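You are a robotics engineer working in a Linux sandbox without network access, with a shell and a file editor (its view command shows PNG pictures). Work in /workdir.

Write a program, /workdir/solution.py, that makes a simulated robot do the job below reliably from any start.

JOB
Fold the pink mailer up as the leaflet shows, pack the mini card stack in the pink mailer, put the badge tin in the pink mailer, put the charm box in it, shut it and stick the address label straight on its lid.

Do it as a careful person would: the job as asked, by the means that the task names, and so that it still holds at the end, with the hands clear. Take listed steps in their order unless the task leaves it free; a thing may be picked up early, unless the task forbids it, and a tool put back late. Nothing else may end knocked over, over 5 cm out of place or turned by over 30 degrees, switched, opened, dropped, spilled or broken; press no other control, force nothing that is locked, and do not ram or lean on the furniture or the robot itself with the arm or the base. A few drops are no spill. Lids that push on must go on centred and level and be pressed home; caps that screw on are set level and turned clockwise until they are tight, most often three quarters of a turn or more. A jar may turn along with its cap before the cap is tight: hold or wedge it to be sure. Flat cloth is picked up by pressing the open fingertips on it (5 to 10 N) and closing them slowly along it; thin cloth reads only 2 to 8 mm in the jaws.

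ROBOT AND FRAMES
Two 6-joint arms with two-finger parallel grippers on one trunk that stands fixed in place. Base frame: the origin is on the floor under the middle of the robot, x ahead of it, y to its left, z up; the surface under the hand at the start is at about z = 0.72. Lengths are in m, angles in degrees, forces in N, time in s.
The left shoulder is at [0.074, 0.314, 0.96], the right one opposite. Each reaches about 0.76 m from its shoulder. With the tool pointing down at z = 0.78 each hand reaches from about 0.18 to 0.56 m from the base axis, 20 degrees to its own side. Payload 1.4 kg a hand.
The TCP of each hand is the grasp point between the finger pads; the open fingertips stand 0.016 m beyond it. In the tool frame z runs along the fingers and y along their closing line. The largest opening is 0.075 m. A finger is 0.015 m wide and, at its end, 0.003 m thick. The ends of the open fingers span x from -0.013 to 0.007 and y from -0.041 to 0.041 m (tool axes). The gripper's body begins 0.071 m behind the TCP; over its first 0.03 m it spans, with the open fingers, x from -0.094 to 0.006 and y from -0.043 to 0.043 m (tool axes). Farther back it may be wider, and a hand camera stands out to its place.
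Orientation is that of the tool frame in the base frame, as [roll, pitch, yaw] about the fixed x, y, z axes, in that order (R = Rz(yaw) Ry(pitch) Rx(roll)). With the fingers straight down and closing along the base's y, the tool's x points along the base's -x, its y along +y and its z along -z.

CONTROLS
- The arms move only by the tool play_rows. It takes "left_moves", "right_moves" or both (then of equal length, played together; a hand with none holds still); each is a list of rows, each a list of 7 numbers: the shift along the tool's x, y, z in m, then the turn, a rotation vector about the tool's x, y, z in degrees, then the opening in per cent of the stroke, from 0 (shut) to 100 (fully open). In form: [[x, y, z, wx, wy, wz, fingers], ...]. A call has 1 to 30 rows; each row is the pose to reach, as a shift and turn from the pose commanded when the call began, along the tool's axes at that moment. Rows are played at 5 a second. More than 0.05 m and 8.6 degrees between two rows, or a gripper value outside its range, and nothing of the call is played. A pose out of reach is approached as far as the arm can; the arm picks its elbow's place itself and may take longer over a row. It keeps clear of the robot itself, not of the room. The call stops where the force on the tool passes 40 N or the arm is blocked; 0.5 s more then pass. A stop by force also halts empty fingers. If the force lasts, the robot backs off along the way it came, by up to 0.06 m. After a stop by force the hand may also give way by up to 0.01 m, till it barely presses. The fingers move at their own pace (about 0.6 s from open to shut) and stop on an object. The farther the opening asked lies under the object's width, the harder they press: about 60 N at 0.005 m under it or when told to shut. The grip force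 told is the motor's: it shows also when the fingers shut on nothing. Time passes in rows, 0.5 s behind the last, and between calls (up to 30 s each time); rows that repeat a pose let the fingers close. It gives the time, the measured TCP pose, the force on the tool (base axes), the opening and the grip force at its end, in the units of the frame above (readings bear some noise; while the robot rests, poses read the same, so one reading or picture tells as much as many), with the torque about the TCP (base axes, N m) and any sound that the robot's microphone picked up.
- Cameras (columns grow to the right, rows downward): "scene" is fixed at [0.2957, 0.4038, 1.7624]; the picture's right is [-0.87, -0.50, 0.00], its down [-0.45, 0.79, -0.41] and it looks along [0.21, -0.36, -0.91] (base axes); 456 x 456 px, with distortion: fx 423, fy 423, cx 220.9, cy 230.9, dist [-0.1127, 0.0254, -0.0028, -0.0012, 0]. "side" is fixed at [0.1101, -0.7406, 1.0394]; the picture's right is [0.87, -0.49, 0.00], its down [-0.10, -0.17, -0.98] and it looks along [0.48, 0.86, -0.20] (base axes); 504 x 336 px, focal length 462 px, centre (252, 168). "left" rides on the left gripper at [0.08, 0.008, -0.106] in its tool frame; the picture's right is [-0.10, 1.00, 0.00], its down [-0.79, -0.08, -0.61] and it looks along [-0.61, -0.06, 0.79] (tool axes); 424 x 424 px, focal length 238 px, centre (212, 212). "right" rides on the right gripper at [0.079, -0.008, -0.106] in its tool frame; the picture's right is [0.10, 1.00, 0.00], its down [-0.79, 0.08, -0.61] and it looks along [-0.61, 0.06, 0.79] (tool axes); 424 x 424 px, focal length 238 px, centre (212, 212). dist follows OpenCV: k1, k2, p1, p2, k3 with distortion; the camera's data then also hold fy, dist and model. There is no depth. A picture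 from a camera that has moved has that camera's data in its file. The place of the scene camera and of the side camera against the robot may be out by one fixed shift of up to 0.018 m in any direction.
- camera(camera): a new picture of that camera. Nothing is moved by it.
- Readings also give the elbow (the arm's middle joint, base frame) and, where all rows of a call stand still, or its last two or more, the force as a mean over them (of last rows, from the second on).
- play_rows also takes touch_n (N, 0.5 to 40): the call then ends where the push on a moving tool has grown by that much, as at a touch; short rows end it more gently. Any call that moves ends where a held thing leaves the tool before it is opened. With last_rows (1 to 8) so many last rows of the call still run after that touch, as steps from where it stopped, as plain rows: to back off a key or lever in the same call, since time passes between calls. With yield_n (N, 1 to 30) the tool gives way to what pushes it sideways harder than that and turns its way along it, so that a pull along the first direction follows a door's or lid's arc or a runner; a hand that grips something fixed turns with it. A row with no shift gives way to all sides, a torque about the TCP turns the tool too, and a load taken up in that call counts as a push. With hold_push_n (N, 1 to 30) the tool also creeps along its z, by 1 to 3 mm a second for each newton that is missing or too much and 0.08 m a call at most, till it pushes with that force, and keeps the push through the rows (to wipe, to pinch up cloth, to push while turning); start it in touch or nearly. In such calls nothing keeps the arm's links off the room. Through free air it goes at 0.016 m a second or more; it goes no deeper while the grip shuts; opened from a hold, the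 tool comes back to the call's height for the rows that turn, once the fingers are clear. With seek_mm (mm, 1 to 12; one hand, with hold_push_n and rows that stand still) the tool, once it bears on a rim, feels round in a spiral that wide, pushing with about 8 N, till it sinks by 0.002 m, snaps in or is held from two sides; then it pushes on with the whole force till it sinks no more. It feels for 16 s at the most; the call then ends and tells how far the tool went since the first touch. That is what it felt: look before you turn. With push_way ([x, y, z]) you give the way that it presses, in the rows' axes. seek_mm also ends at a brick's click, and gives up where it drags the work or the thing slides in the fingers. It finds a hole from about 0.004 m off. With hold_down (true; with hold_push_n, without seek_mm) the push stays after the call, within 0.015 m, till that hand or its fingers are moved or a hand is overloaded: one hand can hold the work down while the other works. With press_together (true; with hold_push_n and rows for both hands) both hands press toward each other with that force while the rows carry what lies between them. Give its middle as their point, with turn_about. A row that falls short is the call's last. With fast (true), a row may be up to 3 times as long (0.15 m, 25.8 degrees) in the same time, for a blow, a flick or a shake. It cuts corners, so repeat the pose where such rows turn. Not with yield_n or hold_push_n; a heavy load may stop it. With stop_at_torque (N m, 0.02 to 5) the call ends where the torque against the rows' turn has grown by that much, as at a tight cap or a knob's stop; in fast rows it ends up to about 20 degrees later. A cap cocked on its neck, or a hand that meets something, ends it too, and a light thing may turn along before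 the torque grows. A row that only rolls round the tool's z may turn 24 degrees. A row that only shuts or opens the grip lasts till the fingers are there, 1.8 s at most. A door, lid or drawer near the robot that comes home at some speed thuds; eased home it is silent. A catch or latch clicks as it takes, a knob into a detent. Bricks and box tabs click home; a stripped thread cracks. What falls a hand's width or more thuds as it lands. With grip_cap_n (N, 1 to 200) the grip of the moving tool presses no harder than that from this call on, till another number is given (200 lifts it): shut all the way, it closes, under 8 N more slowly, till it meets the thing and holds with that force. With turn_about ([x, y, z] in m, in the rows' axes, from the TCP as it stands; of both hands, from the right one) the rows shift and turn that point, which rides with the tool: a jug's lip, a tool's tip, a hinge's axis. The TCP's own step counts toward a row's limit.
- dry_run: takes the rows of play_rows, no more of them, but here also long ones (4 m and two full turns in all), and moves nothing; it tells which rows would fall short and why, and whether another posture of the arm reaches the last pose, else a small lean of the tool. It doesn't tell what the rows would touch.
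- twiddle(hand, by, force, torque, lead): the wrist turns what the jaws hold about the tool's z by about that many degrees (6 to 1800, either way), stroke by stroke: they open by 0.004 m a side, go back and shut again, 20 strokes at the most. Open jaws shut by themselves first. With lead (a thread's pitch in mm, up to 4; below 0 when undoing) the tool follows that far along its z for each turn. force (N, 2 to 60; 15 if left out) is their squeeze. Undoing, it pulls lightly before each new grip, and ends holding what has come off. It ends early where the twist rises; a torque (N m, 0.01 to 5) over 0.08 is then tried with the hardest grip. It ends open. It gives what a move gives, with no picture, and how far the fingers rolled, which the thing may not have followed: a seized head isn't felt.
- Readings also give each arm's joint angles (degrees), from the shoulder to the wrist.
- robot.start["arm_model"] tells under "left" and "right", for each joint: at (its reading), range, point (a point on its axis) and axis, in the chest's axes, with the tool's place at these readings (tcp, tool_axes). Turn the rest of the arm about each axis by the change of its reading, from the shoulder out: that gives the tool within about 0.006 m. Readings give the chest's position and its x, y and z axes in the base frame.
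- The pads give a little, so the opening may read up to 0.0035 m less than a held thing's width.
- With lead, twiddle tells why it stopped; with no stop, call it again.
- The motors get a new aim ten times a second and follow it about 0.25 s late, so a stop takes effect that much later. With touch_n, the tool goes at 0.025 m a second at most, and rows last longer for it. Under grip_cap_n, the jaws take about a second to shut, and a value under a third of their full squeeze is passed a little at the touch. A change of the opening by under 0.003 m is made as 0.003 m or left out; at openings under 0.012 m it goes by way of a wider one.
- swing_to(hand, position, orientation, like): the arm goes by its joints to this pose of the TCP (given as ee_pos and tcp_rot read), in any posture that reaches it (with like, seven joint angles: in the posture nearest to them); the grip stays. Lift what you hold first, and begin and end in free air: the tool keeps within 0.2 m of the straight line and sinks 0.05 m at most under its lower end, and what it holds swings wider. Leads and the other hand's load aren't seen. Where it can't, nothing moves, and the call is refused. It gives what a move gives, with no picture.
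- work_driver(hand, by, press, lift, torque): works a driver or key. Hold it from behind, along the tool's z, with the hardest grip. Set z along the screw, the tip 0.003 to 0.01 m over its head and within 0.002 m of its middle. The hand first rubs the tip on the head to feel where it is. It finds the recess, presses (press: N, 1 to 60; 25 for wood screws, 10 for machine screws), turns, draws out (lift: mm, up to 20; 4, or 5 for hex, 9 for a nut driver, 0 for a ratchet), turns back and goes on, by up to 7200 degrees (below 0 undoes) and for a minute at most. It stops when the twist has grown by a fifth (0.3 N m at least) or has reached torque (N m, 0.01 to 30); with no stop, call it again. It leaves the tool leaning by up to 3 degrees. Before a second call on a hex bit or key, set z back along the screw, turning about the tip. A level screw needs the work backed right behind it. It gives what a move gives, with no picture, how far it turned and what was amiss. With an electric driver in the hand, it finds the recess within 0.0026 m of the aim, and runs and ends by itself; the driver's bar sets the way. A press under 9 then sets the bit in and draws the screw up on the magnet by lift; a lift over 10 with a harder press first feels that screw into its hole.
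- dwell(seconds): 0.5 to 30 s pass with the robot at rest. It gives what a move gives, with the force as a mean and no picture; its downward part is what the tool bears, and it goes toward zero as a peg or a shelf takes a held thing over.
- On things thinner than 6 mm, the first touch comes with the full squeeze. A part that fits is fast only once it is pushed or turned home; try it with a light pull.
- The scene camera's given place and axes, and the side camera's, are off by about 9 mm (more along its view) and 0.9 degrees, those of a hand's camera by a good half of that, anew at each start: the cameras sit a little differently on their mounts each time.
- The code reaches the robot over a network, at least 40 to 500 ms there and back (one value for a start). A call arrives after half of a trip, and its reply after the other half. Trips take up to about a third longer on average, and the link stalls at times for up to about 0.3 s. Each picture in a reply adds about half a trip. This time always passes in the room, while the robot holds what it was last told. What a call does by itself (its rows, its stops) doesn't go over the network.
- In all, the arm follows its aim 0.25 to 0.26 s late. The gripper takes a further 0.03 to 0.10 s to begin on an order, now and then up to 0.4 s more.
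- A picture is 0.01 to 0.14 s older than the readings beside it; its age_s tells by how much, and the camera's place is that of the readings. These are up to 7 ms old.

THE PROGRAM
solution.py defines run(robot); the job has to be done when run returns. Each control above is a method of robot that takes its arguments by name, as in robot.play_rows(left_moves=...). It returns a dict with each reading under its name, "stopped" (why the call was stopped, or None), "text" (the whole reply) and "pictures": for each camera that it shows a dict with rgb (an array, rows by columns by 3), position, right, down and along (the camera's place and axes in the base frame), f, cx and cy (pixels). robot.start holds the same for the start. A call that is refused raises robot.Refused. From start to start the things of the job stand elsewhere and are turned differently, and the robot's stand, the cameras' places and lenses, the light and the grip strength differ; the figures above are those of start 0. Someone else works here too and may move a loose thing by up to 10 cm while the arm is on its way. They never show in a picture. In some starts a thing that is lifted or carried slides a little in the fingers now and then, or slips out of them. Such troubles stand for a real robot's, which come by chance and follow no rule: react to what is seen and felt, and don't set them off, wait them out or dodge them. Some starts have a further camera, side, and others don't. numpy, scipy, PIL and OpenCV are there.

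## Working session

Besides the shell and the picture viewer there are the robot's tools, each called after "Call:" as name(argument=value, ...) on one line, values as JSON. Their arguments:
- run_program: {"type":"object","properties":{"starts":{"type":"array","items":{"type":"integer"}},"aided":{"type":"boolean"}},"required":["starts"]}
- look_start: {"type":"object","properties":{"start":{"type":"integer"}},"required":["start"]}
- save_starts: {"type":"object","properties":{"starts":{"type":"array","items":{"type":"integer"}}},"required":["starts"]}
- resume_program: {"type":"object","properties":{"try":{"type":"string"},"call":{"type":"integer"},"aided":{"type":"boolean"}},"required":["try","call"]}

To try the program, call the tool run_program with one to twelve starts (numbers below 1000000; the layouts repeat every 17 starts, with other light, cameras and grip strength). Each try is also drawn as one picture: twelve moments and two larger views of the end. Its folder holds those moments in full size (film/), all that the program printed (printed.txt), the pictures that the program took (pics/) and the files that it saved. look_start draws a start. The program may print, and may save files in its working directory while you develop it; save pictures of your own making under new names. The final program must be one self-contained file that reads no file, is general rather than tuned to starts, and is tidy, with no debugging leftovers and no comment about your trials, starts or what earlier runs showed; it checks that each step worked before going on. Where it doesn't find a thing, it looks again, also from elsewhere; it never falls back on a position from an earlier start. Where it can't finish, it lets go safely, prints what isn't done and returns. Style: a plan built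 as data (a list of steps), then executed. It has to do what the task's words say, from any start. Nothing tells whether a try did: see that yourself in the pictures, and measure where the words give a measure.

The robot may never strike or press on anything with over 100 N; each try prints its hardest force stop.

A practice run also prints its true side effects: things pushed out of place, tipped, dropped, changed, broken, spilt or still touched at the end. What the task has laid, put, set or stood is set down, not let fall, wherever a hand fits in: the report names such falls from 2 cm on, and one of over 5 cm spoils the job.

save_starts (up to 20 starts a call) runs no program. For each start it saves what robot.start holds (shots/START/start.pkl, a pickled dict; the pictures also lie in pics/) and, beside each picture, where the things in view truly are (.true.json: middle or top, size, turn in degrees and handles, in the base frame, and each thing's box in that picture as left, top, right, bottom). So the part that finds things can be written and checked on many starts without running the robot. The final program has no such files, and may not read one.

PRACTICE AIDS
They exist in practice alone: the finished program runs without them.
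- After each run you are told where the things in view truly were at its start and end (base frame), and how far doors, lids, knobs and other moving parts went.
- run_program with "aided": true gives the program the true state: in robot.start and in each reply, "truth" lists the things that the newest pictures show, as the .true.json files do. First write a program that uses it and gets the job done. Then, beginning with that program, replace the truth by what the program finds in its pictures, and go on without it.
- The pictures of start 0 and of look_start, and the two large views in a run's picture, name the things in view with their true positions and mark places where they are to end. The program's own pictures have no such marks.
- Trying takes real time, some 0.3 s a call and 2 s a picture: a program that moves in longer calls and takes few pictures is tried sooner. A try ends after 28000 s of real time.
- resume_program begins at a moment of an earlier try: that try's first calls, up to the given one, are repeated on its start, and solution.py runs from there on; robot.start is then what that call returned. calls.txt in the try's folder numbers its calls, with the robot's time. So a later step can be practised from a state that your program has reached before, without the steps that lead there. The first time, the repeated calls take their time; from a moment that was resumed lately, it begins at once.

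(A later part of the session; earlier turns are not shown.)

```bash
cd /workdir && cat src/f_fold.py
```

```text
# ---------------------------------------------------------------- folding

Work = namedtuple("Work", "effort side stages pin mailer")
EASY, HARD = 35.0, 90.0
ASKEW, SQUARE = flat_pose(395, -65, 30), flat_pose(400, -50, 4)


def settled(angle, seconds=0.0):
    """The angle that a crease springs back to after it was held at this one."""
    return max(angle - 7, 0) * (0.63 - 0.13 * np.exp(-seconds / 12))


def resistance(panel, angle, rest):
    """The moment that it takes to fold a panel to an angle from the one that it rests at."""
    outline = PANELS[panel].outline
    return STIFF * 0.017 * np.ptp(outline[outline[:, 0] == 0, 1]) * (angle - max(rest, settled(angle)))


STIFF = 1.0


def chain(side, outer=0.0, bend=0.0):
    """Hinge angles of a side's outer wall, wall top and inner wall."""
    return {f"{SIDE[side]} outer wall": outer, f"{SIDE[side]} wall top": bend / 2, f"{SIDE[side]} inner wall": bend / 2}


def fingertip(finger=0, opening=0.0):
    """The end of one finger (+1 or -1 along the closing line) or of both, in the tool's frame."""
    return FINGERTIP + vec(0, finger * (opening / 2 + 1.5), 0)


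def touching(attitudes, frame, panel, out, along, edge):
    """Poses in which the shut fingers lie against a panel's outer face with their tips at a spot, and how far off the face these are.

    Fingers that meet the panel's free edge first do so as far from their tips as the spot lies from that edge.
    """
    if edge:
        axis = attitudes[:, :3, 2] @ frame[:3, :3]
        slant = np.clip(atan(-axis[:, 2], -axis[:, 0]), 0, 90) * (axis[:, 2] < 0)
        out = out + (PANELS[panel].outline[:, 0].max() - out) * (1 - cos(slant)) + 4 * sin(slant)
    poses = placed(attitudes, (frame @ shift(out, along))[..., :3, 3])
    centres, radii = gripper_balls(0, 0)
    own = BEHIND_TIP[:len(radii)] < 65
    local = apply(inv(frame) @ poses, centres[own])
    offs = np.where(beside(panel, local) < radii[own], radii[own] + local[..., 2], 0).clip(0)
    off, webs = offs.max(-1), centres[own, 0] < -10
    return shift(*np.outer(-frame[:3, 2], off + CARD / 2)) @ poses, np.where(offs[:, webs].max(-1) > offs[:, ~webs].max(-1), np.inf, off)


def skimming(attitudes, point, finger=0, opening=0.0):
    """Poses with a fingertip over this point and the finger's lowest part at its height."""
    poses = placed(attitudes, point, fingertip(finger, opening))
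    centres, radii = gripper_balls(opening, 0)
    end = (BEHIND_TIP[:len(radii)] < 12) & (finger * centres[:, 1] >= 0)
    return shift(z=point[2] - (apply(poses, centres[end])[..., 2] - radii[end]).min(-1)) @ poses


def aside(mailer, side, poses):
    """A cost that keeps a hand's body on its own side of the mailer."""
    return np.maximum(200 - side * apply(inv(mailer.pose) @ poses, vec(-30, 0, -130))[..., 1], 0) / 100


def lying(mailer):
    return {name: frame for name, frame in mailer.frames().items() if frame[2, 2] > cos(4) and frame[2, 3] < TABLE + 12}


def off_card(mailer, poses):
    """An infinite cost for poses in which the fingertips are not well on a panel that lies on the table."""
    off = np.min([beside(name, apply(inv(frame) @ poses, FINGERTIP)) for name, frame in lying(mailer).items()], axis=0)
    return np.where(off > -6, np.inf, 0)


def pinning(mailer, spots, force):
    """A stage in which the shut fingers pin the card to the table at one of some spots, given in the mailer's frame."""
    attitudes = flat_pose(0, 0, heading_of(mailer.pose), 0) @ ATTITUDES[-ATTITUDES[:, 2, 2] > cos(50)]
    down = np.concatenate([skimming(attitudes, apply(mailer.pose, vec(*spot, CARD))) for spot in spots])
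    return Stage(down, 0, mailer, tuple(lying(mailer)), off_card(mailer, down) + 8 * (1 + down[:, 2, 2]), wrench(-force * UP), ALONE)


def pinning_base(mailer, spots, force=20.0):
    """Like `pinning`, but the nearer to the middle of the base, the better."""
    pin = pinning(mailer, spots, force)
    return pin._replace(cost=pin.cost + ((apply(inv(mailer.pose) @ pin.poses, FINGERTIP)[:, :2] / (16, 28)) ** 2).sum(1))


def standoff(pin):
    """Where a hand sets out from to hold the mailer."""
    return pin.poses @ shift(z=-85 if pin.opening else -60)


def holding(cell, side, pin, work):
    """Of the ways in which a hand can hold the mailer, one that leaves room for the other hand's coming work."""
    pin = pin._replace(cost=pin.cost + 3 * aside(cell.mailer, side, pin.poses))
    stages = [pin, Stage(standoff(pin), pin.opening, cell.mailer, other=ALONE)]
    stages += [pin._replace(mailer=stage.mailer, other=posture(cell, -side, stage)) for stage in work[::-1]]
    return cell.choose(side, stages)[0]


def posture(cell, side, stage):
    return cell.arms[side].solve(stage.poses)[0], stage.opening, stage.force


def plan_work(cell, side, stages, alike=0, pins=None):
    """Choose one hand's way through some stages and, if it is to do so, how the other hand holds the mailer meanwhile."""
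    stages, pin = [stage._replace(other=ALONE) for stage in stages], None
    for _ in range(2):
        way = picks(stages, cell.thread(side, stages, alike))
        effort = cell.effort
        if pins is None:
            break
        pin = holding(cell, -side, pins, way)
        effort += cell.effort
        if cell.effort < 16:
            break
        stages = [stage._replace(other=posture(cell, -side, pin)) for stage in stages]
    return Work(effort, side, way, pin, cell.mailer)


def easiest(planner, options):
    """Some work, planned with whichever of these options makes it easiest; None if none makes it possible."""
    works = []
    for option in options:
        with suppress(Trouble):
            works.append(planner(option))
        if works and works[-1].effort < EASY:
            break
    return min(works, key=lambda work: work.effort, default=None)


def following(cell, stages, planned):
    """Stages moved along with the mailer, which stood at `planned` when they were made."""
    motion = cell.mailer.pose @ inv(planned.pose)
    if np.linalg.norm(apply(motion, planned.pose[:3, 3]) - planned.pose[:3, 3]) > 20 or abs(heading_of(motion)) > 8:
        raise Trouble("the mailer has moved")
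    return [stage._replace(poses=motion @ stage.poses, mailer=stage.mailer.folded({}, motion @ stage.mailer.pose)) for stage in stages]


def hold(cell, side, stage):
    """Come down on the mailer along the fingers, shut them and stay pressed on it."""
    cell.travel(side, standoff(stage), stage.opening)
    look(cell, side)
    down = following(cell, [stage], stage.mailer)[0].poses
    rows = cell.track(side, [Way(shift(z=8) @ down)], 12)
    rows += cell.track(side, [Way(down)] + [Way(None, 0)] * 4 * bool(stage.opening) + [Way(None, None, stage.force)], 4, rows)
    cell.play({side: rows})


def lift_off(cell, side, opening=None, distance=60):
    """Take the push away, open the fingers and back off, as nearly along them as there is room."""
    arm = cell.arms[side]
    if opening:
        cell.move(side, Way(None), Way(None, opening), rest=1, grip_cap_n=200)
    swerves = np.stack(grid((0, -0.4, 0.4), (0, -0.4, 0.4), (0, 0.6, 3)), 1)
    ways, cost = distance * unit(swerves - arm.target[:3, 2]), np.minimum(np.linalg.norm(swerves, axis=1), 1) * 8
    for share in (0.2, 0.5, 1):
        joints, room = arm.solve(shift(*share * ways.T) @ arm.target)
        short = np.minimum([room - 3, *cell.margins(side, joints, Stage(None, arm.grip, cell.mailer)).values()], 0)
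        cost += (short ** 2).sum(0) / 4 + 1000 * (room < 0)
    cell.move(side, Way(None), Way(shift(*ways[cost.argmin()]) @ arm.target), pace=15)


def begin(cell, work):
    """Bring the hands to the start of some work; gives its stages, fitted to where the mailer is then seen."""
    cell.park(work.side if work.pin else -work.side)
    if work.pin:
        hold(cell, -work.side, work.pin)
    cell.travel(work.side, following(cell, work.stages, work.mailer)[0].poses, work.stages[0].opening)
    look(cell, work.side)
    return following(cell, work.stages, work.mailer)


def between(start, goal, share):
    """A pose on the table part of the way from one to another."""
    return flat_pose(*(start + (goal - start) * share)[:2, 3], heading_of(start) + wrap(heading_of(goal) - heading_of(start)) * share)


def remoteness(start, goal):
    """How far one pose on the table is from another, counting a degree as three millimetres."""
    return np.linalg.norm(np.r_[(goal - start)[:2, 3], 3 * wrap(heading_of(goal) - heading_of(start))])


def drawn(mailer, spot, goal):
    """How near to a goal one pull at a spot brings the flat mailer; off its middle, a pull also turns it."""
    lever = np.subtract(spot, (53, 0))
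    spin = vec(-lever[1], lever[0]) / (lever @ lever + 21000)
    rates = np.vstack([np.eye(2) + np.outer((spot[1], -spot[0]), spin), 3 * np.degrees(spin)])
    wanted = inv(mailer.pose) @ goal
    pull = np.linalg.lstsq(rates, np.r_[wanted[:2, 3], 3 * heading_of(wanted)], rcond=None)[0]
    return mailer.pose @ flat_pose(*rates @ pull * (1, 1, 1 / 3) * min(1, 70 / np.linalg.norm(pull)), z=0)


def dragging(mailer, spot, goal):
    """Stages in which the shut fingertips press on the card and draw it along; they slip on it by most of its way."""
    pull = apply(inv(mailer.pose) @ goal, vec(*spot, 0)) - vec(*spot, 0)
    down = pinning(mailer, [spot - 0.4 * pull[:2]], 4.0)
    way, stages = mailer.pose[:3, :3] @ (1.8 * pull + 6 * unit(pull)), []
    for share in (0, 0.5, 1):
        state, poses = mailer.folded({}, between(mailer.pose, goal, share)), shift(*share * way) @ down.poses
        stages.append(down._replace(poses=poses, mailer=state, cost=3 * down.cost + (off_card(state, poses) if share == 1 else 0)))
    above = [stage._replace(poses=shift(z=height) @ stage.poses, force=FREE, cost=0.0)
             for stage, height in ((stages[0], 60), (stages[0], 8), (stages[0], 0), (stages[-1], 60))]
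    return above[:3] + stages + above[3:]


def gripping(frame, out, along, tilt, flip):
    """Poses that grip a panel with the fingertips at a spot, from its free edge, turned by `tilt` in its plane."""
    return frame @ shift(out, along) @ turn(2, tilt) @ turn(1, -90) @ turn(2, 90 * flip) @ shift(*-FINGERTIP)


def towing(mailer, goal):
    """Stages in which the fingers take the standing front wall and carry the mailer by it."""
    along, tilt, flip = grid((-40, -25, 25, 40), range(-45, 46, 15), (1, -1))
    stages = []
    for share, out, opening, lift in ((0, 95, 40, 0), (0, 40, 40, 0), (0, 40, 0, 0), (0, 40, 0, 3), (0.5, 40, 0, 3), (1, 40, 0, 3),
                                      (1, 40, 0, 0), (1, 40, 40, 0), (1, 95, 40, 0)):
        state = mailer.folded({}, between(mailer.pose, goal, share))
        poses = shift(z=lift) @ gripping(state.frames()["front wall"], out, along, tilt, flip)
        stages.append(Stage(poses, opening, state, ("front wall",), (tilt / 45) ** 2 + (along / 40) ** 2 / 3))
    return stages


def next_stroke(cell, goal):
    """The work that brings the mailer nearest to a goal in one go; None if there is none that brings it much nearer."""
    mailer, far = cell.mailer, remoteness(cell.mailer.pose, goal)
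    if mailer.angles["front wall"] > 60:
        strokes = [(None, between(mailer.pose, goal, share * min(1, 200 / far))) for share in (1, 0.6, 0.3)]
    else:
        spots = [(0, 0), (83, 0), (165, 0), (235, 0)] + [(0, side * y) for side in SIDE for y in (60, 120, 180)]
        strokes = [(spot, between(mailer.pose, drawn(mailer, spot, goal), share)) for spot in spots for share in (1, 0.6)]
    crowded = crowding(cell, mailer)
    left = [remoteness(aim, goal) + max(crowding(cell, mailer.folded({}, aim)) - crowded - 25, 0) / 4 for _, aim in strokes]
    best, least = None, far - 8
    for remains, (spot, aim) in sorted(zip(left, strokes), key=lambda pair: pair[0]):
        for side in SIDE if remains < least else ():
            with suppress(Trouble):
                stages = dragging(mailer, spot, aim) if spot else towing(mailer, aim)
                work = plan_work(cell, side, stages, len(stages) - 1)
                cost = remains + work.effort / 3 + np.linalg.norm((cell.arms[side].target - work.stages[0].poses)[:3, 3]) / 100
                best, least = (work, cost) if cost < least else (best, least)
    return best


def slide(cell, goal):
    """Bring the mailer as near to a place on the table as the hands can, stroke by stroke."""
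    for _ in range(10):
        say("   slide", round(remoteness(cell.mailer.pose, goal)), six_of(inv(goal) @ cell.mailer.pose)[[0, 1, 5]])
        work = remoteness(cell.mailer.pose, goal) > 20 and next_stroke(cell, goal)
        if not work:
            return
        stages = begin(cell, work)
        rows = cell.track(work.side, ways_of(stages[1:2]), 12)
        rows += cell.track(work.side, ways_of(stages[2:4]), 4, rows)
        rows += cell.track(work.side, ways_of(stages[4:]), 10, rows)
        cell.play({work.side: rows})
        cell.mailer = stages[-1].mailer
        look(cell, work.side, moved=40)


def crowding(cell, mailer):
    """A cost for the mailer's being too near other things, or over the table's edge."""
    corners = np.concatenate([apply(frame, np.c_[outline, np.zeros(len(outline))]) for name, frame in mailer.frames().items()
                              for ends in [PANELS[name].outline] for outline in (ends, (ends + np.roll(ends, 1, 0)) / 2)])
    gaps = [block.distance(corners).min() - (35 if name == "address label" else 15) for name, block in cell.blocks.items()]
    worked = [mailer.point(name, 70, 0) for name in ("front wall", "left inner wall", "right inner wall")]
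    gaps.append(apply(inv(cell.places["table's edge"]), worked)[:, 0].min() - 10)
    return (np.minimum(gaps, 0) ** 2).sum() / 4


def good_places(cell, best):
    """Places that the mailer has room in, those first that are nearest to the best one and to where it is."""
    poses = flat_pose(*grid(range(325, 446, 15), range(-230, 71, 20), range(-20, 41, 5)))
    costs = np.array([(remoteness(best, pose) / 25) ** 2 + remoteness(cell.mailer.pose, pose) / 40
                      + crowding(cell, cell.mailer.folded({}, pose)) for pose in poses])
    chosen = []
    for i in np.argsort(costs):
        if costs[i] < costs.min() + 45 and all(remoteness(pose, poses[i]) > 32 for pose in chosen):
            chosen.append(poses[i])
    return chosen


def arranged(cell, planner, sides):
    """Some work, planned; if the arms cannot do it well where the mailer stands, it is first slid to where they can."""
    mailer, work = cell.mailer, easiest(planner, sides)
    best, least = None, work.effort - EASY if work else np.inf
    for pose in good_places(cell, cell.station)[:14] if least > HARD - EASY else ():
        cell.mailer = mailer.folded({}, pose)
        elsewhere = easiest(planner, sides)
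        if elsewhere and elsewhere.effort < least:
            best, least = pose, elsewhere.effort
        if least < EASY:
            break
    cell.mailer = mailer
< truncated lines 293-305 >
...  back = [(stage, stage.mailer.angles[hinge]) for stage in work[-2::-1] if stage.mailer.angles[hinge] > rest - 14]
    return [stage._replace(force=stage.force * np.clip((angle - rest) / (angle - settled(angle)), 0, 1)) for stage, angle in back], rest


def prying(mailer, panel, alongs, pin, rock=32, dip=2):
    """Stages in which one finger pins the card behind a crease while the other grips the panel's edge and takes it up."""
    reach, start = PANELS[panel].outline[:, 0].max(), mailer.angles[panel]
    hinge = mailer.folded({panel: 0}).frames()[panel]
    fin, along, nod = grid((90, -90), alongs, range(-40, 41, 10))
    behind = min(OPEN - reach - 1, 16)

    def stage(tilt, gripped=False, height=0.0, force=pin, share=1.0):
        angle = start + max(tilt, 0) * (1 + behind / reach) * gripped
        width = reach * cos(angle - tilt) + behind * cos(tilt) - 3 if gripped else OPEN
        pivot = hinge @ shift(-behind, along, CARD / 2 + height)
        poses = pivot @ turn(1, -tilt) @ shift(width / 2 + 3, 0, 6 * np.abs(sin(nod))) @ turn(0, nod) @ attitude(fin) @ shift(*-FINGERTIP)
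        load = wrench(-force * UP, share * (pivot[:, :3, 3] - apply(poses, FINGERTIP)))
        return Stage(poses, reach * cos(start) - 7 if gripped else OPEN, mailer.folded({panel: angle}), (panel, PANELS[panel].parent),
                     np.abs(nod) / 30, load)

    return ([stage(-2, height=height, force=0) for height in (45, 18, 0)] + [stage(-2, share=0), stage(-dip, True, share=0.6)]
            + [stage(tilt, True) for tilt in (rock / 2, rock)] + [stage(rock), stage(rock / 2, height=25, force=0)])


def level(cell, side, stage):
    """Press both open fingertips down; tells how the planned poses must be moved to lie as the fingers found the work."""
    arm, correction = cell.arms[side], np.eye(4)
    ends = [fingertip(finger, stage.opening) for finger in (1, -1)]
    for _ in range(2):
        cell.move(side, Way(correction @ stage.poses, None, stage.force), pace=4)
        planned = apply(stage.poses, ends)
        rise = apply(arm.pose, ends)[:, 2] - planned[:, 2]
        line = planned[0] - planned[1]
        tilt = unit(np.cross(line, UP)) * atan(rise[0] - rise[1], np.linalg.norm(line))
        correction = shift(z=rise.mean()) @ about(planned.mean(0), pose_of(np.r_[0, 0, 0, tilt]))
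        say("   level", rise)
    return correction


def pry(cell, panel, sides, alongs, least, squeeze, pin, rock=34, pace=9, tries=6):
    """Pry a flat panel up, again and again, until it stays open by an angle."""
    side = arranged(cell, lambda side: plan_work(cell, side, prying(cell.mailer, panel, alongs, pin, rock), 8), sides).side
    cell.park(-side)
    variant = cell.thread(side, prying(cell.mailer, panel, alongs, pin, rock), 8)
    cell.travel(side, picks(prying(cell.mailer, panel, alongs, pin, rock), variant)[0].poses, OPEN)
    before, dip = 0, 2
    for attempt in range(tries + 1):
        cell.follow(side, picks(prying(cell.mailer, panel, alongs, pin, rock), variant)[1:2], pace=12)
        look(cell, side, [span(panel, 0, 35)] * (attempt > 0))
        if cell.mailer.angles[panel] >= least or attempt == tries:
            break
        if attempt and cell.mailer.angles[panel] < before + 3:
            pin, squeeze, dip = min(pin + 3, 22), min(squeeze + 3, 15), min(dip + 1, 4)
        before = cell.mailer.angles[panel]
        work = picks(prying(cell.mailer, panel, alongs, pin, rock, dip), variant)
        cell.follow(side, work[2:3], pace=5)
        correction = level(cell, side, work[3])
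        work = [stage._replace(poses=correction @ stage.poses) for stage in work]
        cell.follow(side, work[3:4], pace=5)
        cell.move(side, Way(None, work[4].opening, work[4].force), pace=9, grip_cap_n=squeeze)
        cell.trace("in %.0f %.0f" % (work[4].opening, squeeze), side)
        cell.follow(side, work[5:7], pace=pace, fast=pace > 9, rest=1)
        cell.trace("up", side, SIDE[side])
        cell.follow(side, work[7:8], pace=3, grip_cap_n=200)
        cell.follow(side, work[8:], pace=12)
    cell.follow(side, picks(prying(cell.mailer, panel, alongs, pin, rock), variant)[:1], pace=15)
    if cell.mailer.angles[panel] < least:
        raise Trouble(f"the {panel} does not come up")


def paging(mailer, side, top):
    """Stages that take the lid by a wing and turn it over like a page; the card may swivel in the fingers."""
    wall, wing = "back wall", f"{SIDE[side]} lid wing"
    tilt, bend, flip = grid(range(-50, 51, 10), range(0, 50, 8), (1, -1))
    start, ajar = mailer.angles[wall], mailer.angles[wing]

    def stage(angle, opening=0.0):
        state = mailer.folded({wall: angle, "lid": 0})
        poses = gripping(state.frames()["lid"] @ PANELS[wing].hinge @ turn(1, -bend), 28, -side * 52, side * tilt, flip)
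        return Stage(poses, opening, state, (wing, "lid"), (bend / 25) ** 2 + (tilt / 50) ** 2)

    taken = stage(start, 24)
    entry = placed(taken.poses, mailer.point(wing, 60, -side * 56) + vec(0, 0, max(20 - ajar, 0) / 3))
    return ([taken._replace(poses=shift(z=30) @ entry, touches=()), taken._replace(poses=entry), taken]
            + [stage(angle) for angle in np.linspace(start, top, 13)])


def raise_back_wall(cell, side, top=126, seconds=28):
    wall, spots = "back wall", [(x, -side * 55) for x in (-38, -26)]
    work = begin(cell, arranged(cell, lambda side: plan_work(cell, side, paging(cell.mailer, side, top), 3, pinning_base(cell.mailer, spots, 22)), [side]))
    cell.follow(side, work[:3], pace=7)
    cell.trace("at", side, SIDE[side])
    cell.move(side, Way(None, 0), rest=1, grip_cap_n=200)
    cell.trace("grip", side, "scene")
    cell.follow(side, work[3:9], pace=14)
    cell.trace("turn", side, "scene")
    cell.follow(side, work[9:], pace=14)
    cell.trace("turn", side, "scene")
    back, rest = eased(cell, work, wall, seconds)
    cell.follow(side, back, pace=14)
    cell.trace("back", side, "scene")
    cell.mailer = cell.mailer.folded({wall: rest})
    lift_off(cell, side, 50)
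    lift_off(cell, -side)
    look(cell, -side, [span(wall, 50, 110), span("lid", -10, 40)])


def swinging(mailer, top):
    """Stages in which the fingers grip the front wall from its top edge and swing it up, pressing the mailer down by it."""
    wall, rest = "front wall", mailer.angles["front wall"]
    along, tilt, flip = grid((-68, -50, -32, 32, 50, 68), range(-70, 71, 10), (1, -1))
    start = max(rest, 36)

    def stage(angle, opening=0.0, force=4.0):
        state = mailer.folded({wall: angle})
        poses = gripping(state.frames()[wall], 44, along, tilt, flip)
        return Stage(poses, opening, state, (wall, "left front ear", "right front ear"), (tilt / 60) ** 2 + (along / 60) ** 2, wrench(-force * UP))

    around = stage(start, 30 + 1.1 * (start - rest), 0)._replace(mailer=mailer)
    return [around._replace(poses=around.poses @ shift(z=-55)), around] + [stage(angle) for angle in np.linspace(start, top, 9)]


def swing_front_wall(cell, top=105, seconds=6):
    planned = arranged(cell, lambda side: plan_work(cell, side, swinging(cell.mailer, top), 10), (RIGHT, LEFT))
    side, work = planned.side, begin(cell, planned)
    cell.follow(side, work[:2], pace=6)
    cell.trace("at", side, SIDE[side])
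    cell.move(side, Way(None, 0), rest=1, grip_cap_n=200)
    cell.trace("grip", side, "scene")
    cell.follow(side, work[2:], pace=9)
    cell.trace("turn", side, "scene")
    back, rest = eased(cell, work[2:], "front wall", seconds)
    cell.follow(side, back, pace=12)
    cell.mailer = cell.mailer.folded({"front wall": rest})
    lift_off(cell, side, 34)
    look(cell, side, [span("front wall", 25, 100)])


def pushing(state, side, panel, spot, rest, lengthwise=0.0, edge=False):
    """A stage in which the shut fingers push a panel round from its outer face, and with a force toward its hinge."""
    frame = state.frames()[panel]
    poses, off = touching(flat_pose(0, 0, heading_of(state.pose), 0) @ ATTITUDES, frame, panel, *spot, edge)
    force = frame[:3, :3] @ vec(-lengthwise, 0, resistance(panel, state.angles[panel], rest) / spot[0])
    return Stage(poses, 0, state, (), np.where(off > 17, np.inf, (off / 7) ** 2 + aside(state, side, poses)), wrench(force))


def straddling(state, point, toward, lean, opening, touches, nods):
    """A stage with the leading fingertip at a point and the other one behind it; the hand may nod about the line through them."""
    nod, flip = grid(nods, (90, -90))
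    poses = shift(*point) @ turn(2, heading_of(state.pose) + toward) @ turn(1, -lean) @ shift(-opening / 2, 0, 5 * np.abs(sin(nod))) @ turn(0, nod) @ attitude(flip)
    return Stage(poses @ shift(*-FINGERTIP), opening, state, touches, (nod / 40) ** 2)


def coming_up(mailer, stage, away):
    """Two stages that bring the fingers in beside where they begin to push."""
    return [Stage(shift(*away) @ stage.poses @ shift(z=-back), 0, mailer) for back in (60, 0)]


def carrying_over(mailer, side, end, top):
    """Stages in which the shut fingers get behind the front or the back wall and carry it over the base.

    Toward the end the lid may lean on the hand that holds the base.
    """
    wall = f"{END[end]} wall"
    rest, push = mailer.angles[wall], []
    for angle in np.linspace(rest + 2, top, int((top - rest) / 13) + 1):
        state = mailer.folded({wall: angle, "lid": mailer.angles["lid"] - max(angle - 122, 0) * (end == BACK)})
        spot = np.interp(angle, (60, 120), (50, 48)), -side * np.interp(angle, (45, 90), (60, 40)) if end == FRONT else side * 66
        push.append(pushing(state, side, wall, spot, rest, np.interp(angle, (45, 70), (1.5, 0)), end == FRONT))
    return coming_up(mailer, push[0], 16 * end * mailer.pose[:3, 0]) + push


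def rolling(mailer, side):
    """Stages that plough a side's outer wall up against the ears, go over its top and pinch the inner wall against it."""
    outer, inner = f"{SIDE[side]} outer wall", f"{SIDE[side]} inner wall"
    raised, bent = mailer.angles[outer], mailer.angles[inner] + mailer.angles[f"{SIDE[side]} wall top"]

    def push(panel, angle, bend, out, lengthwise=0.0, along=16):
        return pushing(mailer.folded(chain(side, angle, bend)), side, panel, (out, side * along), raised if panel == outer else bent / 2,
                       lengthwise, angle < 10)

    stages = [push(*values) for values in ((inner, 0, bent + 2, 49, 1.5), (inner, 7, max(bent + 8, 32), 40, 1, -10), (inner, 15, max(bent + 8, 37), 12, 0.5, 25),
                                           (outer, 24, max(bent + 4, 36), 58, 0.5, -10)) if values[1] + 6 > raised]
    stages += [push(outer, angle, max(bent, 76 - angle), 54) for angle in (max(raised + 2, 48), 70, 88)]
    stages += [push(inner, *values) for values in ((72, bent + 4, 24), (66, bent + 18, 47), (64, 62, 47), (64, 80, 46))]
    touches = carried_by(outer) + [f"{SIDE[side]} {end} ear" for end in END.values()]
    for angles, out, lean, opening, force in (((64, 94), 45, 10, 0, 1), ((64, 96), 45, 10, 34, 1), ((64, 98), 45, 12, 68, 1), ((64, 98), 45, 42, 68, 1), ((67, 100), 45, 40, 54, 1),
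                                              ((78, 112), 43, 24, 45, 1), ((86, 140), 40, 5, 33, 0), ((90, 170), 36, 0, 15, 0)):
        state = mailer.folded(chain(side, *angles))
        stage = straddling(state, state.point(inner, out, side * 16, -CARD / 2), -side * 90, lean, opening, touches, range(-52, 53, 4))
        stages.append(stage._replace(force=wrench(STIFF * force * state.frames()[inner][:3, 2])))
    return coming_up(mailer, stages[0], 16 * side * mailer.pose[:3, 1]) + stages


def roll_in(cell, side):
    spots = [(x, -side * y) for x in (-20, -6, 8) for y in (28, 45)]
    work = begin(cell, arranged(cell, lambda side: plan_work(cell, side, rolling(cell.mailer, side), 2, pinning_base(cell.mailer, spots)), [side]))
    cell.follow(side, work[:2], pace=9)
    cell.trace("in", side, SIDE[side])
    cell.follow(side, work[2:-12], pace=8)
    cell.trace("roll", side, "scene")
    for i in range(len(work) - 12, len(work), 2):
        cell.follow(side, work[i:i + 2], pace=8)
        cell.trace("roll", side, "scene")
    for squeeze in (8, 25, 60):
        cell.move(side, Way(None, 0), rest=5, grip_cap_n=squeeze)
        cell.trace("pinch", side, "scene")
        if cell.sounds: break
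    cell.sounds = []
    cell.mailer = work[-1].mailer
    cell.move(side, Way(None, 26), rest=1, grip_cap_n=200)
    cell.trace("open", side, SIDE[side])
    lift_off(cell, side)
    lift_off(cell, -side)
    cell.park(side); cell.park(-side)
    look(cell, None, [[chain(side, 90, 180)] + [chain(side, outer, bend) for outer in range(20, 80, 5) for bend in range(20, 121, 10)]])
    cell.trace("end", None, "scene")


def stepwise(cell, side, stages, **options):
    if not STEP: return cell.follow(side, stages, **options)
    for stage in stages:
        cell.follow(side, [stage], **options); cell.trace("F%.1f" % np.linalg.norm(stage.force[:3]), side, "scene")


STEP = 0


def carry_over(cell, end, top=146, seconds=10):
    wall = f"{END[end]} wall"
    spots = vec((12, 20), (12, 42), (24, 25), (24, 48), (33, 52))
    planned = arranged(cell, lambda side: plan_work(cell, side, carrying_over(cell.mailer, side, end, top), 2,
                                                    pinning_base(cell.mailer, spots * (-end, -side))), (end, -end))
    side, work = planned.side, begin(cell, planned)
    cell.follow(side, work[:2], pace=9)
    cell.trace("in", side)
    stepwise(cell, side, work[2:], pace=8)
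    back, rest = eased(cell, work, wall, seconds)
    cell.trace("held", side, "scene")
    cell.follow(side, back, pace=12)
    cell.mailer = cell.mailer.folded({wall: rest})
    lift_off(cell, side)
    lift_off(cell, -side)
    look(cell, None, [span(wall, 50, 110)])


def turning_in(mailer, side, flap, spot, top):
    """Stages in which the shut fingers push an ear or a wing round toward the inside."""
    rest = mailer.angles[flap]
    push = [pushing(mailer.folded({flap: angle}), side, flap, spot, rest) for angle in np.linspace(rest + 2, top, int((top - rest) / 16) + 2)]
    return coming_up(mailer, push[0], -14 * mailer.frames()[flap][:3, 2] + 4 * UP) + push


def fold_ear(cell, side, end, top=140, seconds=3):
    ear, spots = f"{SIDE[side]} {END[end]} ear", [(x, -side * y) for x in (-16, 0, 16) for y in (15, 42)]
    work = begin(cell, arranged(cell, lambda side: plan_work(cell, side, turning_in(cell.mailer, side, ear, (34, -side * end * 17), top), 2,
                                                             pinning_base(cell.mailer, spots, 22)), [side]))
    cell.follow(side, work[:2], pace=9)
    cell.trace("in", side, SIDE[side])
    stepwise(cell, side, work[2:], pace=9)
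    back, rest = eased(cell, work, ear, seconds)
    cell.trace("held", side, "scene")
    cell.follow(side, back, pace=12)
    cell.mailer = cell.mailer.folded({ear: rest})
    lift_off(cell, side)
    lift_off(cell, -side)
    look(cell, -side, [span(ear, 40, 120)])
```

```bash
cd /workdir && cat src/g_pack.py src/h_label.py
```

```text
# ---------------------------------------------------------------- packing

SLACK = 7.0


def carrying(cell, side, *legs):
    """Work of several legs, with free travel between them, in which a hand keeps the same grip on a thing."""
    legs = [[stage._replace(other=ALONE) for stage in leg] for leg in legs]
    cost = sum(cell.rate_alike(side, leg)[1] for leg in legs)
    if not np.isfinite(cost).any():
        raise Trouble(f"no clear way for the {SIDE[side]} hand")
    return Work(cost.min(), side, [[pick(stage, cost.argmin()) for stage in leg] for leg in legs], None, cell.mailer)


def in_mailer(cell, point):
    return (np.abs(apply(inv(cell.mailer.pose), point)[:2]) < (HALF_DEPTH, WING_HINGE)).all()


def pile(cell):
    """The pose of an item set on what lies in the middle of the mailer already, in the mailer's frame."""
    tops = [pose[2, 3] + MAT_TOP + ITEM_HEIGHT for pose in cell.packed.values() if np.linalg.norm(pose[:2, 3]) < 60]
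    return flat_pose(7, 0, 90, max(tops + [CARD]) - MAT_TOP)


def fetching(cell, name, lengthwise):
    """Stages that take an item by two sides, and stages that set it on the pile in the mailer, leaning away from the lid."""
    width, disc = THINGS[name].size[0 if lengthwise else 1], not THINGS[name].ranges[2]
    yaw, nod, cant, fin = grid(range(90 * lengthwise, 360, 30 if disc else 180), range(0, 64, 7), range(-12, 13, 3), (90, -90))
    opening, cost = min(width + 20, OPEN), ((nod - 14) / 14) ** 2 + (cant / 2.5) ** 2 + 8 * lengthwise
    take = skimming(turn(0, cant) @ attitude(0, 0, nod), (MAT_TOP + 3) * UP, 0, opening)
    take = cell.places[name] @ turn(2, yaw) @ shift(z=-0.4 * np.abs(cant)) @ take
    lay = skimming(turn(1, -7) @ attitude(fin, fin, np.minimum(nod, 42)), (MAT_TOP + 5) * UP, 0, width)
    lay = cell.mailer.pose @ shift(*pile(cell)[:3, 3]) @ lay
    over = shift(z=WALL_HEIGHT + 22 - MAT_TOP - pile(cell)[2, 3] + np.maximum(nod - 42, 0)) @ shift(*-6 * cell.mailer.pose[:3, 0]) @ lay
    yielding = cell.mailer.folded({"front wall": 84, "lid": min(cell.mailer.angles["lid"], 0) - 4})
    return ([Stage(shift(z=height) @ take @ shift(z=-back), opening, cell.mailer, (name, "mat"), cost)
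             for height, back in ((15, 40), (0, 0), (12, 0), (30, 55))],
            [Stage(poses, width + SLACK, yielding, ("front wall", "back wall", "base"))
             for poses in (shift(*-25 * cell.mailer.pose[:3, 0] + 10 * UP) @ over, over, lay)])


def plan_packing(cell, side, name):
    length, width = THINGS[name].size[:2]
    work = easiest(lambda lengthwise: carrying(cell, side, *fetching(cell, name, lengthwise)), (False, True)[:1 + (width < length < OPEN - 10)])
    if work is None:
        raise Trouble(f"the {SIDE[side]} hand cannot get at the {name}")
    return work


def spot(cell, side, name):
    """Find a thing anew: with a hand's camera or, failing that, with the scene camera and the arms out of the way."""
    picture = photograph(cell, side)
    pose = locate(picture, THINGS[name], cell.places[name], (120, 120, THINGS[name].ranges[2]))
    cell.found(picture, name, pose)
    if pose is not None:
        return note_place(cell, name, pose)
    for hand in SIDE:
        cell.park(hand)
    if survey(cell, photograph(cell), [name]):
        raise Trouble(f"the {name} is not seen")
    cell.travel(side, cell.arms[side].target)


def approach(cell, side, name):
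    """Bring a hand over an item, going by its own camera; gives the stages that take it and those that lay it down."""
    for _ in range(4):
        expected, (take, lay) = cell.places[name], plan_packing(cell, side, name).stages
        cell.travel(side, take[0].poses, take[0].opening)
        spot(cell, side, name)
        if remoteness(expected, cell.places[name]) < 25 and np.allclose(cell.arms[side].target, take[0].poses, atol=3):
            return [stage._replace(poses=cell.places[name] @ inv(expected) @ stage.poses) for stage in take], lay
    raise Trouble(f"the {name} does not stay where it was seen")


def pack(cell, name):
    side = arranged(cell, lambda side: plan_packing(cell, side, name), (LEFT, RIGHT)).side
    cell.park(-side)
    take, lay = approach(cell, side, name)
    arm, planned = cell.arms[side], lay[0].mailer

    def check_grip():
        if abs(arm.width + SLACK - lay[0].opening) > 6:
            raise Trouble(f"the {name} is not in the fingers")

    rows = cell.track(side, [Way(shift(z=8) @ take[1].poses @ shift(z=-16))], 10)
    cell.play({side: rows + cell.track(side, ways_of(take[1:2]), 4, rows)})
    cell.trace("at", side, SIDE[side])
    cell.move(side, Way(None, 0), rest=6, grip_cap_n=18)
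    cell.trace("grip", side, SIDE[side])
    check_grip()
    cell.move(side, *[Way(stage.poses) for stage in take[2:]], pace=12)
    cell.blocks.pop(name)
    arm.burden = np.r_[FINGERTIP - (0, 0, 6), THINGS[name].size[0] / 2]
    cell.travel(side, lay[0].poses, pace=9)
    check_grip()
    look(cell, side)
    lay = following(cell, lay, planned)
    rows = cell.track(side, [Way(lay[1].poses), Way(shift(z=12) @ lay[2].poses)], 8)
    cell.play({side: rows + cell.track(side, [Way(lay[2].poses)], 4, rows)})
    cell.trace("down", side, SIDE[side])
    check_grip()
    cell.move(side, Way(None, lay[0].opening), rest=2, grip_cap_n=200)
    arm.burden = EMPTY
    cell.follow(side, lay[1::-1], pace=10)
    cell.move(side, Way(None, OPEN))
    picture = photograph(cell, side)
    pose = locate(picture, THINGS[name], cell.mailer.pose @ pile(cell), (50, 70, THINGS[name].ranges[2]))
    cell.found(picture, name, pose)
    if pose is None or not in_mailer(cell, pose[:3, 3]):
        raise Trouble(f"the {name} is not seen in the mailer")
    cell.packed[name] = inv(cell.mailer.pose) @ pose


# ---------------------------------------------------------------- shutting

def gripping_lid(mailer, side):
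    """A stage in which the fingers reach down over the tuck flap and grip the lid."""
    along, tilt, flip = grid(side * vec(0, 25, 50), range(-24, 25, 8), (1, -1))
    return Stage(gripping(mailer.frames()["lid"], LID_DEPTH - 9, along, tilt, flip), 40, mailer, ("lid", "tuck flap"),
                 (tilt / 16) ** 2 + (along / 25) ** 2, FREE, ALONE)


def gripping_front(mailer, side):
    """A stage in which the fingers grip the front wall near one end and press the mailer down by it."""
    along, tilt, flip = grid(-side * vec(25, 40, 55), range(-60, 61, 10), (1, -1))
    return Stage(gripping(mailer.folded({"front wall": 90}).frames()["front wall"], 44, along, tilt, flip), 34, mailer, ("front wall",),
                 (tilt / 40) ** 2 + (along / 40) ** 2, wrench(-6 * UP), ALONE)


def follow_braced(cell, side, stages, pace):
    """Follow stages while the other hand, which grips the work, pushes back as hard."""
    arm, other = cell.arms[side], cell.arms[-side]
    rows = cell.track(side, ways_of(stages), pace)
    levers = apply(arm.true_links(np.array([joints for joints, _, _ in rows]))[-1], FINGERTIP) - apply(other.target, FINGERTIP)
    cell.play({side: rows, -side: [(other.aim, other.grip, wrench(-force[:3], lever)) for (_, _, force), lever in zip(rows, levers)]})


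def fold_wing(cell, side, top=172, seconds=10):
    wing = f"{SIDE[side]} lid wing"
    work = begin(cell, arranged(cell, lambda side: plan_work(cell, side, turning_in(cell.mailer, side, wing, (38, -side * 52), top), 2,
                                                             gripping_lid(cell.mailer, -side)), [side]))
    cell.follow(side, work[:2], pace=9)
    cell.trace("in", side, SIDE[side])
    follow_braced(cell, side, work[2:] + [work[-1]._replace(force=1.3 * work[-1].force)], 9)
    back, rest = eased(cell, work, wing, seconds)
    cell.trace("held", side, "scene")
    follow_braced(cell, side, back, 12)
    cell.mailer = cell.mailer.folded({wing: rest})
    lift_off(cell, side)
    lift_off(cell, -side, 40, 85)
    look(cell, None, [span(wing, 50, 130)])


def creasing(mailer, side, top):
    """Stages in which the fingers grip the tuck flap from its side and turn it down."""
    flap = "tuck flap"
    out, tilt, flip = grid((24, 34), range(20, 111, 10), (1, -1))

    def stage(angle, opening=0.0):
        state = mailer.folded({flap: angle})
        return Stage(gripping(state.frames()[flap], out, side * 52, side * tilt, flip), opening, state, (flap,), ((tilt - 70) / 40) ** 2)

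    around = stage(mailer.angles[flap], 34)
    return [around._replace(poses=around.poses @ shift(z=-55)), around] + [stage(angle) for angle in np.linspace(mailer.angles[flap], top, 9)]


def crease_tuck(cell, top=112, seconds=1):
    planned = arranged(cell, lambda side: plan_work(cell, side, creasing(cell.mailer, side, top), 10, gripping_front(cell.mailer, -side)), (RIGHT, LEFT))
    side, work = planned.side, begin(cell, planned)
    cell.follow(side, work[:2], pace=7)
    cell.trace("at", side, SIDE[side])
    cell.move(side, Way(None, 0), rest=1, grip_cap_n=200)
    cell.follow(side, work[2:], pace=9)
    cell.trace("turn", side, "scene")
    back, rest = eased(cell, work[2:], "tuck flap", seconds)
    cell.follow(side, back[:-1], pace=12)
    cell.mailer = cell.mailer.folded({"tuck flap": rest})
    lift_off(cell, side, 34)
    lift_off(cell, -side, 34)
    look(cell, None, [span("tuck flap", 20, 90)])


def shutting(mailer, side):
    """Stages that pinch the tuck flap toward the lid, swing both down until the flap is behind the front wall, and press the lid home."""
    flap, upright, nods = "tuck flap", 90 - mailer.angles["back wall"], range(-45, 46, 5)
    ajar, bent, along = mailer.angles["lid"] - upright, mailer.angles[flap], side * 10

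    def pinch(lid, tuck, out):
        lid, tuck = max(lid, ajar + 3), max(tuck, bent + 2)
        state, lean = mailer.folded({"lid": lid + upright, flap: tuck}), max(lid + tuck / 2 - 90, 0)
        frames, point = state.frames(), state.point(flap, out, along, -CARD / 2)
        width = (apply(inv(frames["lid"]), point)[2] + CARD / 2) / cos(lid - lean)
        stage = straddling(state, point, 180, -lean, min(width, OPEN), (flap, "lid", "front wall"), nods)
        force = frames["lid"][:3, 2] * resistance("lid", lid + upright, ajar + upright) / 65 if width < OPEN else frames[flap][:3, 2] * resistance(flap, tuck, bent) / out
        return stage._replace(force=wrench(force))

    def press(lid, tuck, lean, opening, force):
        state = mailer.folded({"lid": lid + upright, flap: tuck})
        stage = straddling(state, state.point("lid", LID_DEPTH - 36, along, -CARD / 2), 0, lean, opening, (flap, "lid", "front wall"), nods)
        return stage._replace(force=wrench(force * state.frames()["lid"][:3, 2]))

    stages = [pinch(*values) for values in ((0, 0, 47), (16, bent + 10, 47), (27, 80, 46), (32, 100, 42), (34, 114, 37), (46, 114, 37), (57, 114, 37), (66, 112, 37))]
    stages += [press(*values) for values in ((67, 104, 18, 58, 1.5), (72, 102, 8, OPEN, 2), (82, 96, 5, OPEN, 3), (90, 90, 5, OPEN, 4), (91, 90, 5, OPEN, 8))]
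    return [Stage(shift(z=height) @ stages[0].poses, OPEN, mailer, (flap,)) for height in (45, 12)] + stages


def shut_lid(cell):
    planned = arranged(cell, lambda side: plan_work(cell, side, shutting(cell.mailer, side), 14), (RIGHT, LEFT))
    side, work = planned.side, begin(cell, planned)
    for a, b in ((0, 3), (3, 5), (5, 7), (7, 10), (10, 12), (12, 15)):
        cell.follow(side, work[a:b], pace=7)
        cell.trace("shut", side, "scene")
    cell.wait(2)
    cell.mailer = work[-1].mailer
    lift_off(cell, side)
    look(cell, side, [[{"lid": 90, "tuck flap": 90}] + [{"lid": lid, "tuck flap": tuck} for lid in range(36, 90, 4) for tuck in range(40, 111, 10)]])
# ---------------------------------------------------------------- labelling

LABEL = "address label"
LABEL_GRIP = shift(14 - LABEL_LENGTH / 2)
BARE_LABEL = Thing([Face(("white", "paper"), *rim(oblong(LABEL_LENGTH, LABEL_WIDTH), 0))], (0, 0, 0), 0, None)


def examine(cell, side, name, distance=200):
    """Bring a hand's camera over a thing and find its place there."""
    for _ in range(3):
        expected, centre = cell.places[name], apply(cell.places[name], vec(0, 0, THINGS[name].size[2]))
        attitudes = ATTITUDES[(ATTITUDES[:, 2, :3] @ LINE_OF_SIGHT) < -cos(40)]
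        view = viewing(cell, side, centre, (distance, distance + 40), attitudes, 30 * (1 + attitudes[:, 2, :3] @ LINE_OF_SIGHT))
        cell.travel(side, view, OPEN)
        spot(cell, side, name)
        if remoteness(expected, cell.places[name]) < 45 and np.allclose(cell.arms[side].target, view, atol=3):
            return
    raise Trouble(f"the {name} does not stay where it was seen")


def label_place(mailer):
    """Where the leaflet shows the label on the lid."""
    return mailer.frames()["lid"] @ shift(HALF_DEPTH, -19, -CARD / 2) @ turn(1, 180)


def labelling(cell):
    """Stages that take the label by the end that stands out from the feeder and draw it off, and stages that lay it on the lid."""
    yaw, pitch, fin = grid(range(-40, 41, 10), range(25, 56, 5), (90, -90))
    grips = LABEL_GRIP @ turn(2, yaw) @ attitude(fin, 0, 90 - pitch) @ shift(*-FINGERTIP)
    cost, label = (yaw / 8) ** 2 + ((pitch - 30) / 8) ** 2, cell.places[LABEL] @ shift(z=FEEDER_TOP)
    lid = label_place(cell.mailer)
    return ([Stage(label @ motion @ grips @ shift(z=-back), opening, cell.mailer, touches, cost)
             for motion, back, opening, touches in ((shift(z=5), 45, 36, ()), (shift(), 0, 36, (LABEL,)), (shift(), 0, 0, (LABEL,)),
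                                                    (shift(-10, 0, 12), 0, 0, (LABEL,)), (shift(-15, 0, 70), 0, 0, ()))],
            [Stage(lid @ motion @ grips, opening, cell.mailer, ("lid",))
             for motion, opening in ((shift(-3, 0, 75), 0), (shift(-3, 0, 4), 0), (shift(-3, 0, 7), 8), (shift(-20, 0, 7), 8), (shift(-24, 0, 45), 8))])


def dabbing(mailer, spots, force):
    """A stage in which the shut fingers press on the label at one of some spots, given in its frame."""
    attitudes = flat_pose(0, 0, heading_of(mailer.pose), 0) @ ATTITUDES[-ATTITUDES[:, 2, 2] > cos(50)]
    down = np.concatenate([skimming(attitudes, apply(label_place(mailer), vec(*spot, 0))) for spot in spots])
    return Stage(down, 0, mailer, ("lid",), 8 * (1 + down[:, 2, 2]), wrench(-force * UP), ALONE)


def plan_labelling(cell, side):
    work = carrying(cell, side, *labelling(cell))
    pin = holding(cell, -side, dabbing(cell.mailer, [(24, 0)], 4), work.stages[1])
    return work._replace(effort=work.effort + cell.effort, pin=pin)


def lay_label(cell):
    side = arranged(cell, lambda side: plan_labelling(cell, side), (RIGHT, LEFT)).side
    arm = cell.arms[side]
    cell.park(-side)
    examine(cell, side, LABEL)
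    work = plan_labelling(cell, side)
    take, lay = work.stages
    cell.travel(side, take[0].poses, take[0].opening)
    cell.follow(side, take[1:2], pace=6)
    cell.move(side, Way(None, 0), rest=3, grip_cap_n=10)
    cell.follow(side, take[3:4], pace=3)
    cell.follow(side, take[4:], pace=8)
    cell.trace("peeled", side, "scene")
    gripped = inv(take[2].poses) @ cell.places[LABEL] @ shift(z=FEEDER_TOP) @ LABEL_GRIP
    pitch = np.degrees(np.arcsin(abs(gripped[2, 2])))
    nominal = gripped @ turn(1, pitch + 4) @ inv(LABEL_GRIP)
    arm.burden = np.r_[nominal[:3, 3], 44]
    cell.travel(side, lay[0].poses, pace=8)
    arm.burden = EMPTY
    cell.travel(-side, standoff(work.pin), 0)
    picture = look(cell, -side)
    *lay, pin = following(cell, lay + [work.pin], work.mailer)
    if not cell.mock:
        held = locate(picture, BARE_LABEL, arm.pose @ nominal, (25, 25, 30))
        say("   label in hand", picture.rating, held is not None and six_of(inv(arm.pose @ nominal) @ held))
        if held is None:
            raise Trouble("the label is not in the fingers")
        lay = [stage._replace(poses=stage.poses @ nominal @ inv(held) @ arm.pose) for stage in lay]
    cell.move(side, Way(shift(z=50) @ lay[1].poses), pace=8)
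    cell.follow(side, lay[1:2], pace=4)
    cell.trace("laid", side, SIDE[-side])
    rows = cell.track(-side, [Way(shift(z=8) @ pin.poses)], 12)
    cell.play({-side: rows + cell.track(-side, [Way(pin.poses), Way(None, None, pin.force)], 4, rows)})
    cell.trace("pinned", -side, SIDE[-side])
    cell.follow(side, lay[2:3], rest=2, grip_cap_n=200)
    cell.follow(side, lay[3:], pace=5)
    cell.trace("let go", side, SIDE[-side])
    lift_off(cell, -side)


def dabbing_all(mailer):
    dabs = [dabbing(mailer, [spot], 4) for spot in ((0, 0), (-28, 0), (-28, 18), (28, 18), (28, -18), (-28, -18))]
    return [dabs[0]._replace(poses=shift(z=50) @ dabs[0].poses, force=FREE)] + [
        dab._replace(poses=shift(z=height) @ dab.poses, force=share * dab.force) for dab in dabs for height, share in ((14, 0), (4, 0), (0, 1), (14, 0))]


def press_label(cell):
    planned = arranged(cell, lambda side: plan_work(cell, side, dabbing_all(cell.mailer), 24), (LEFT, RIGHT))
    side, work = planned.side, begin(cell, planned)
    cell.follow(side, work, pace=6)
    lift_off(cell, side)
    for hand in SIDE:
        cell.park(hand)
    picture = look(cell)
    if not cell.mock:
        pose = locate(picture, BARE_LABEL, label_place(cell.mailer), (30, 30, 30))
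        say("   label on lid", picture.rating, pose is not None and six_of(inv(label_place(cell.mailer)) @ pose))
```

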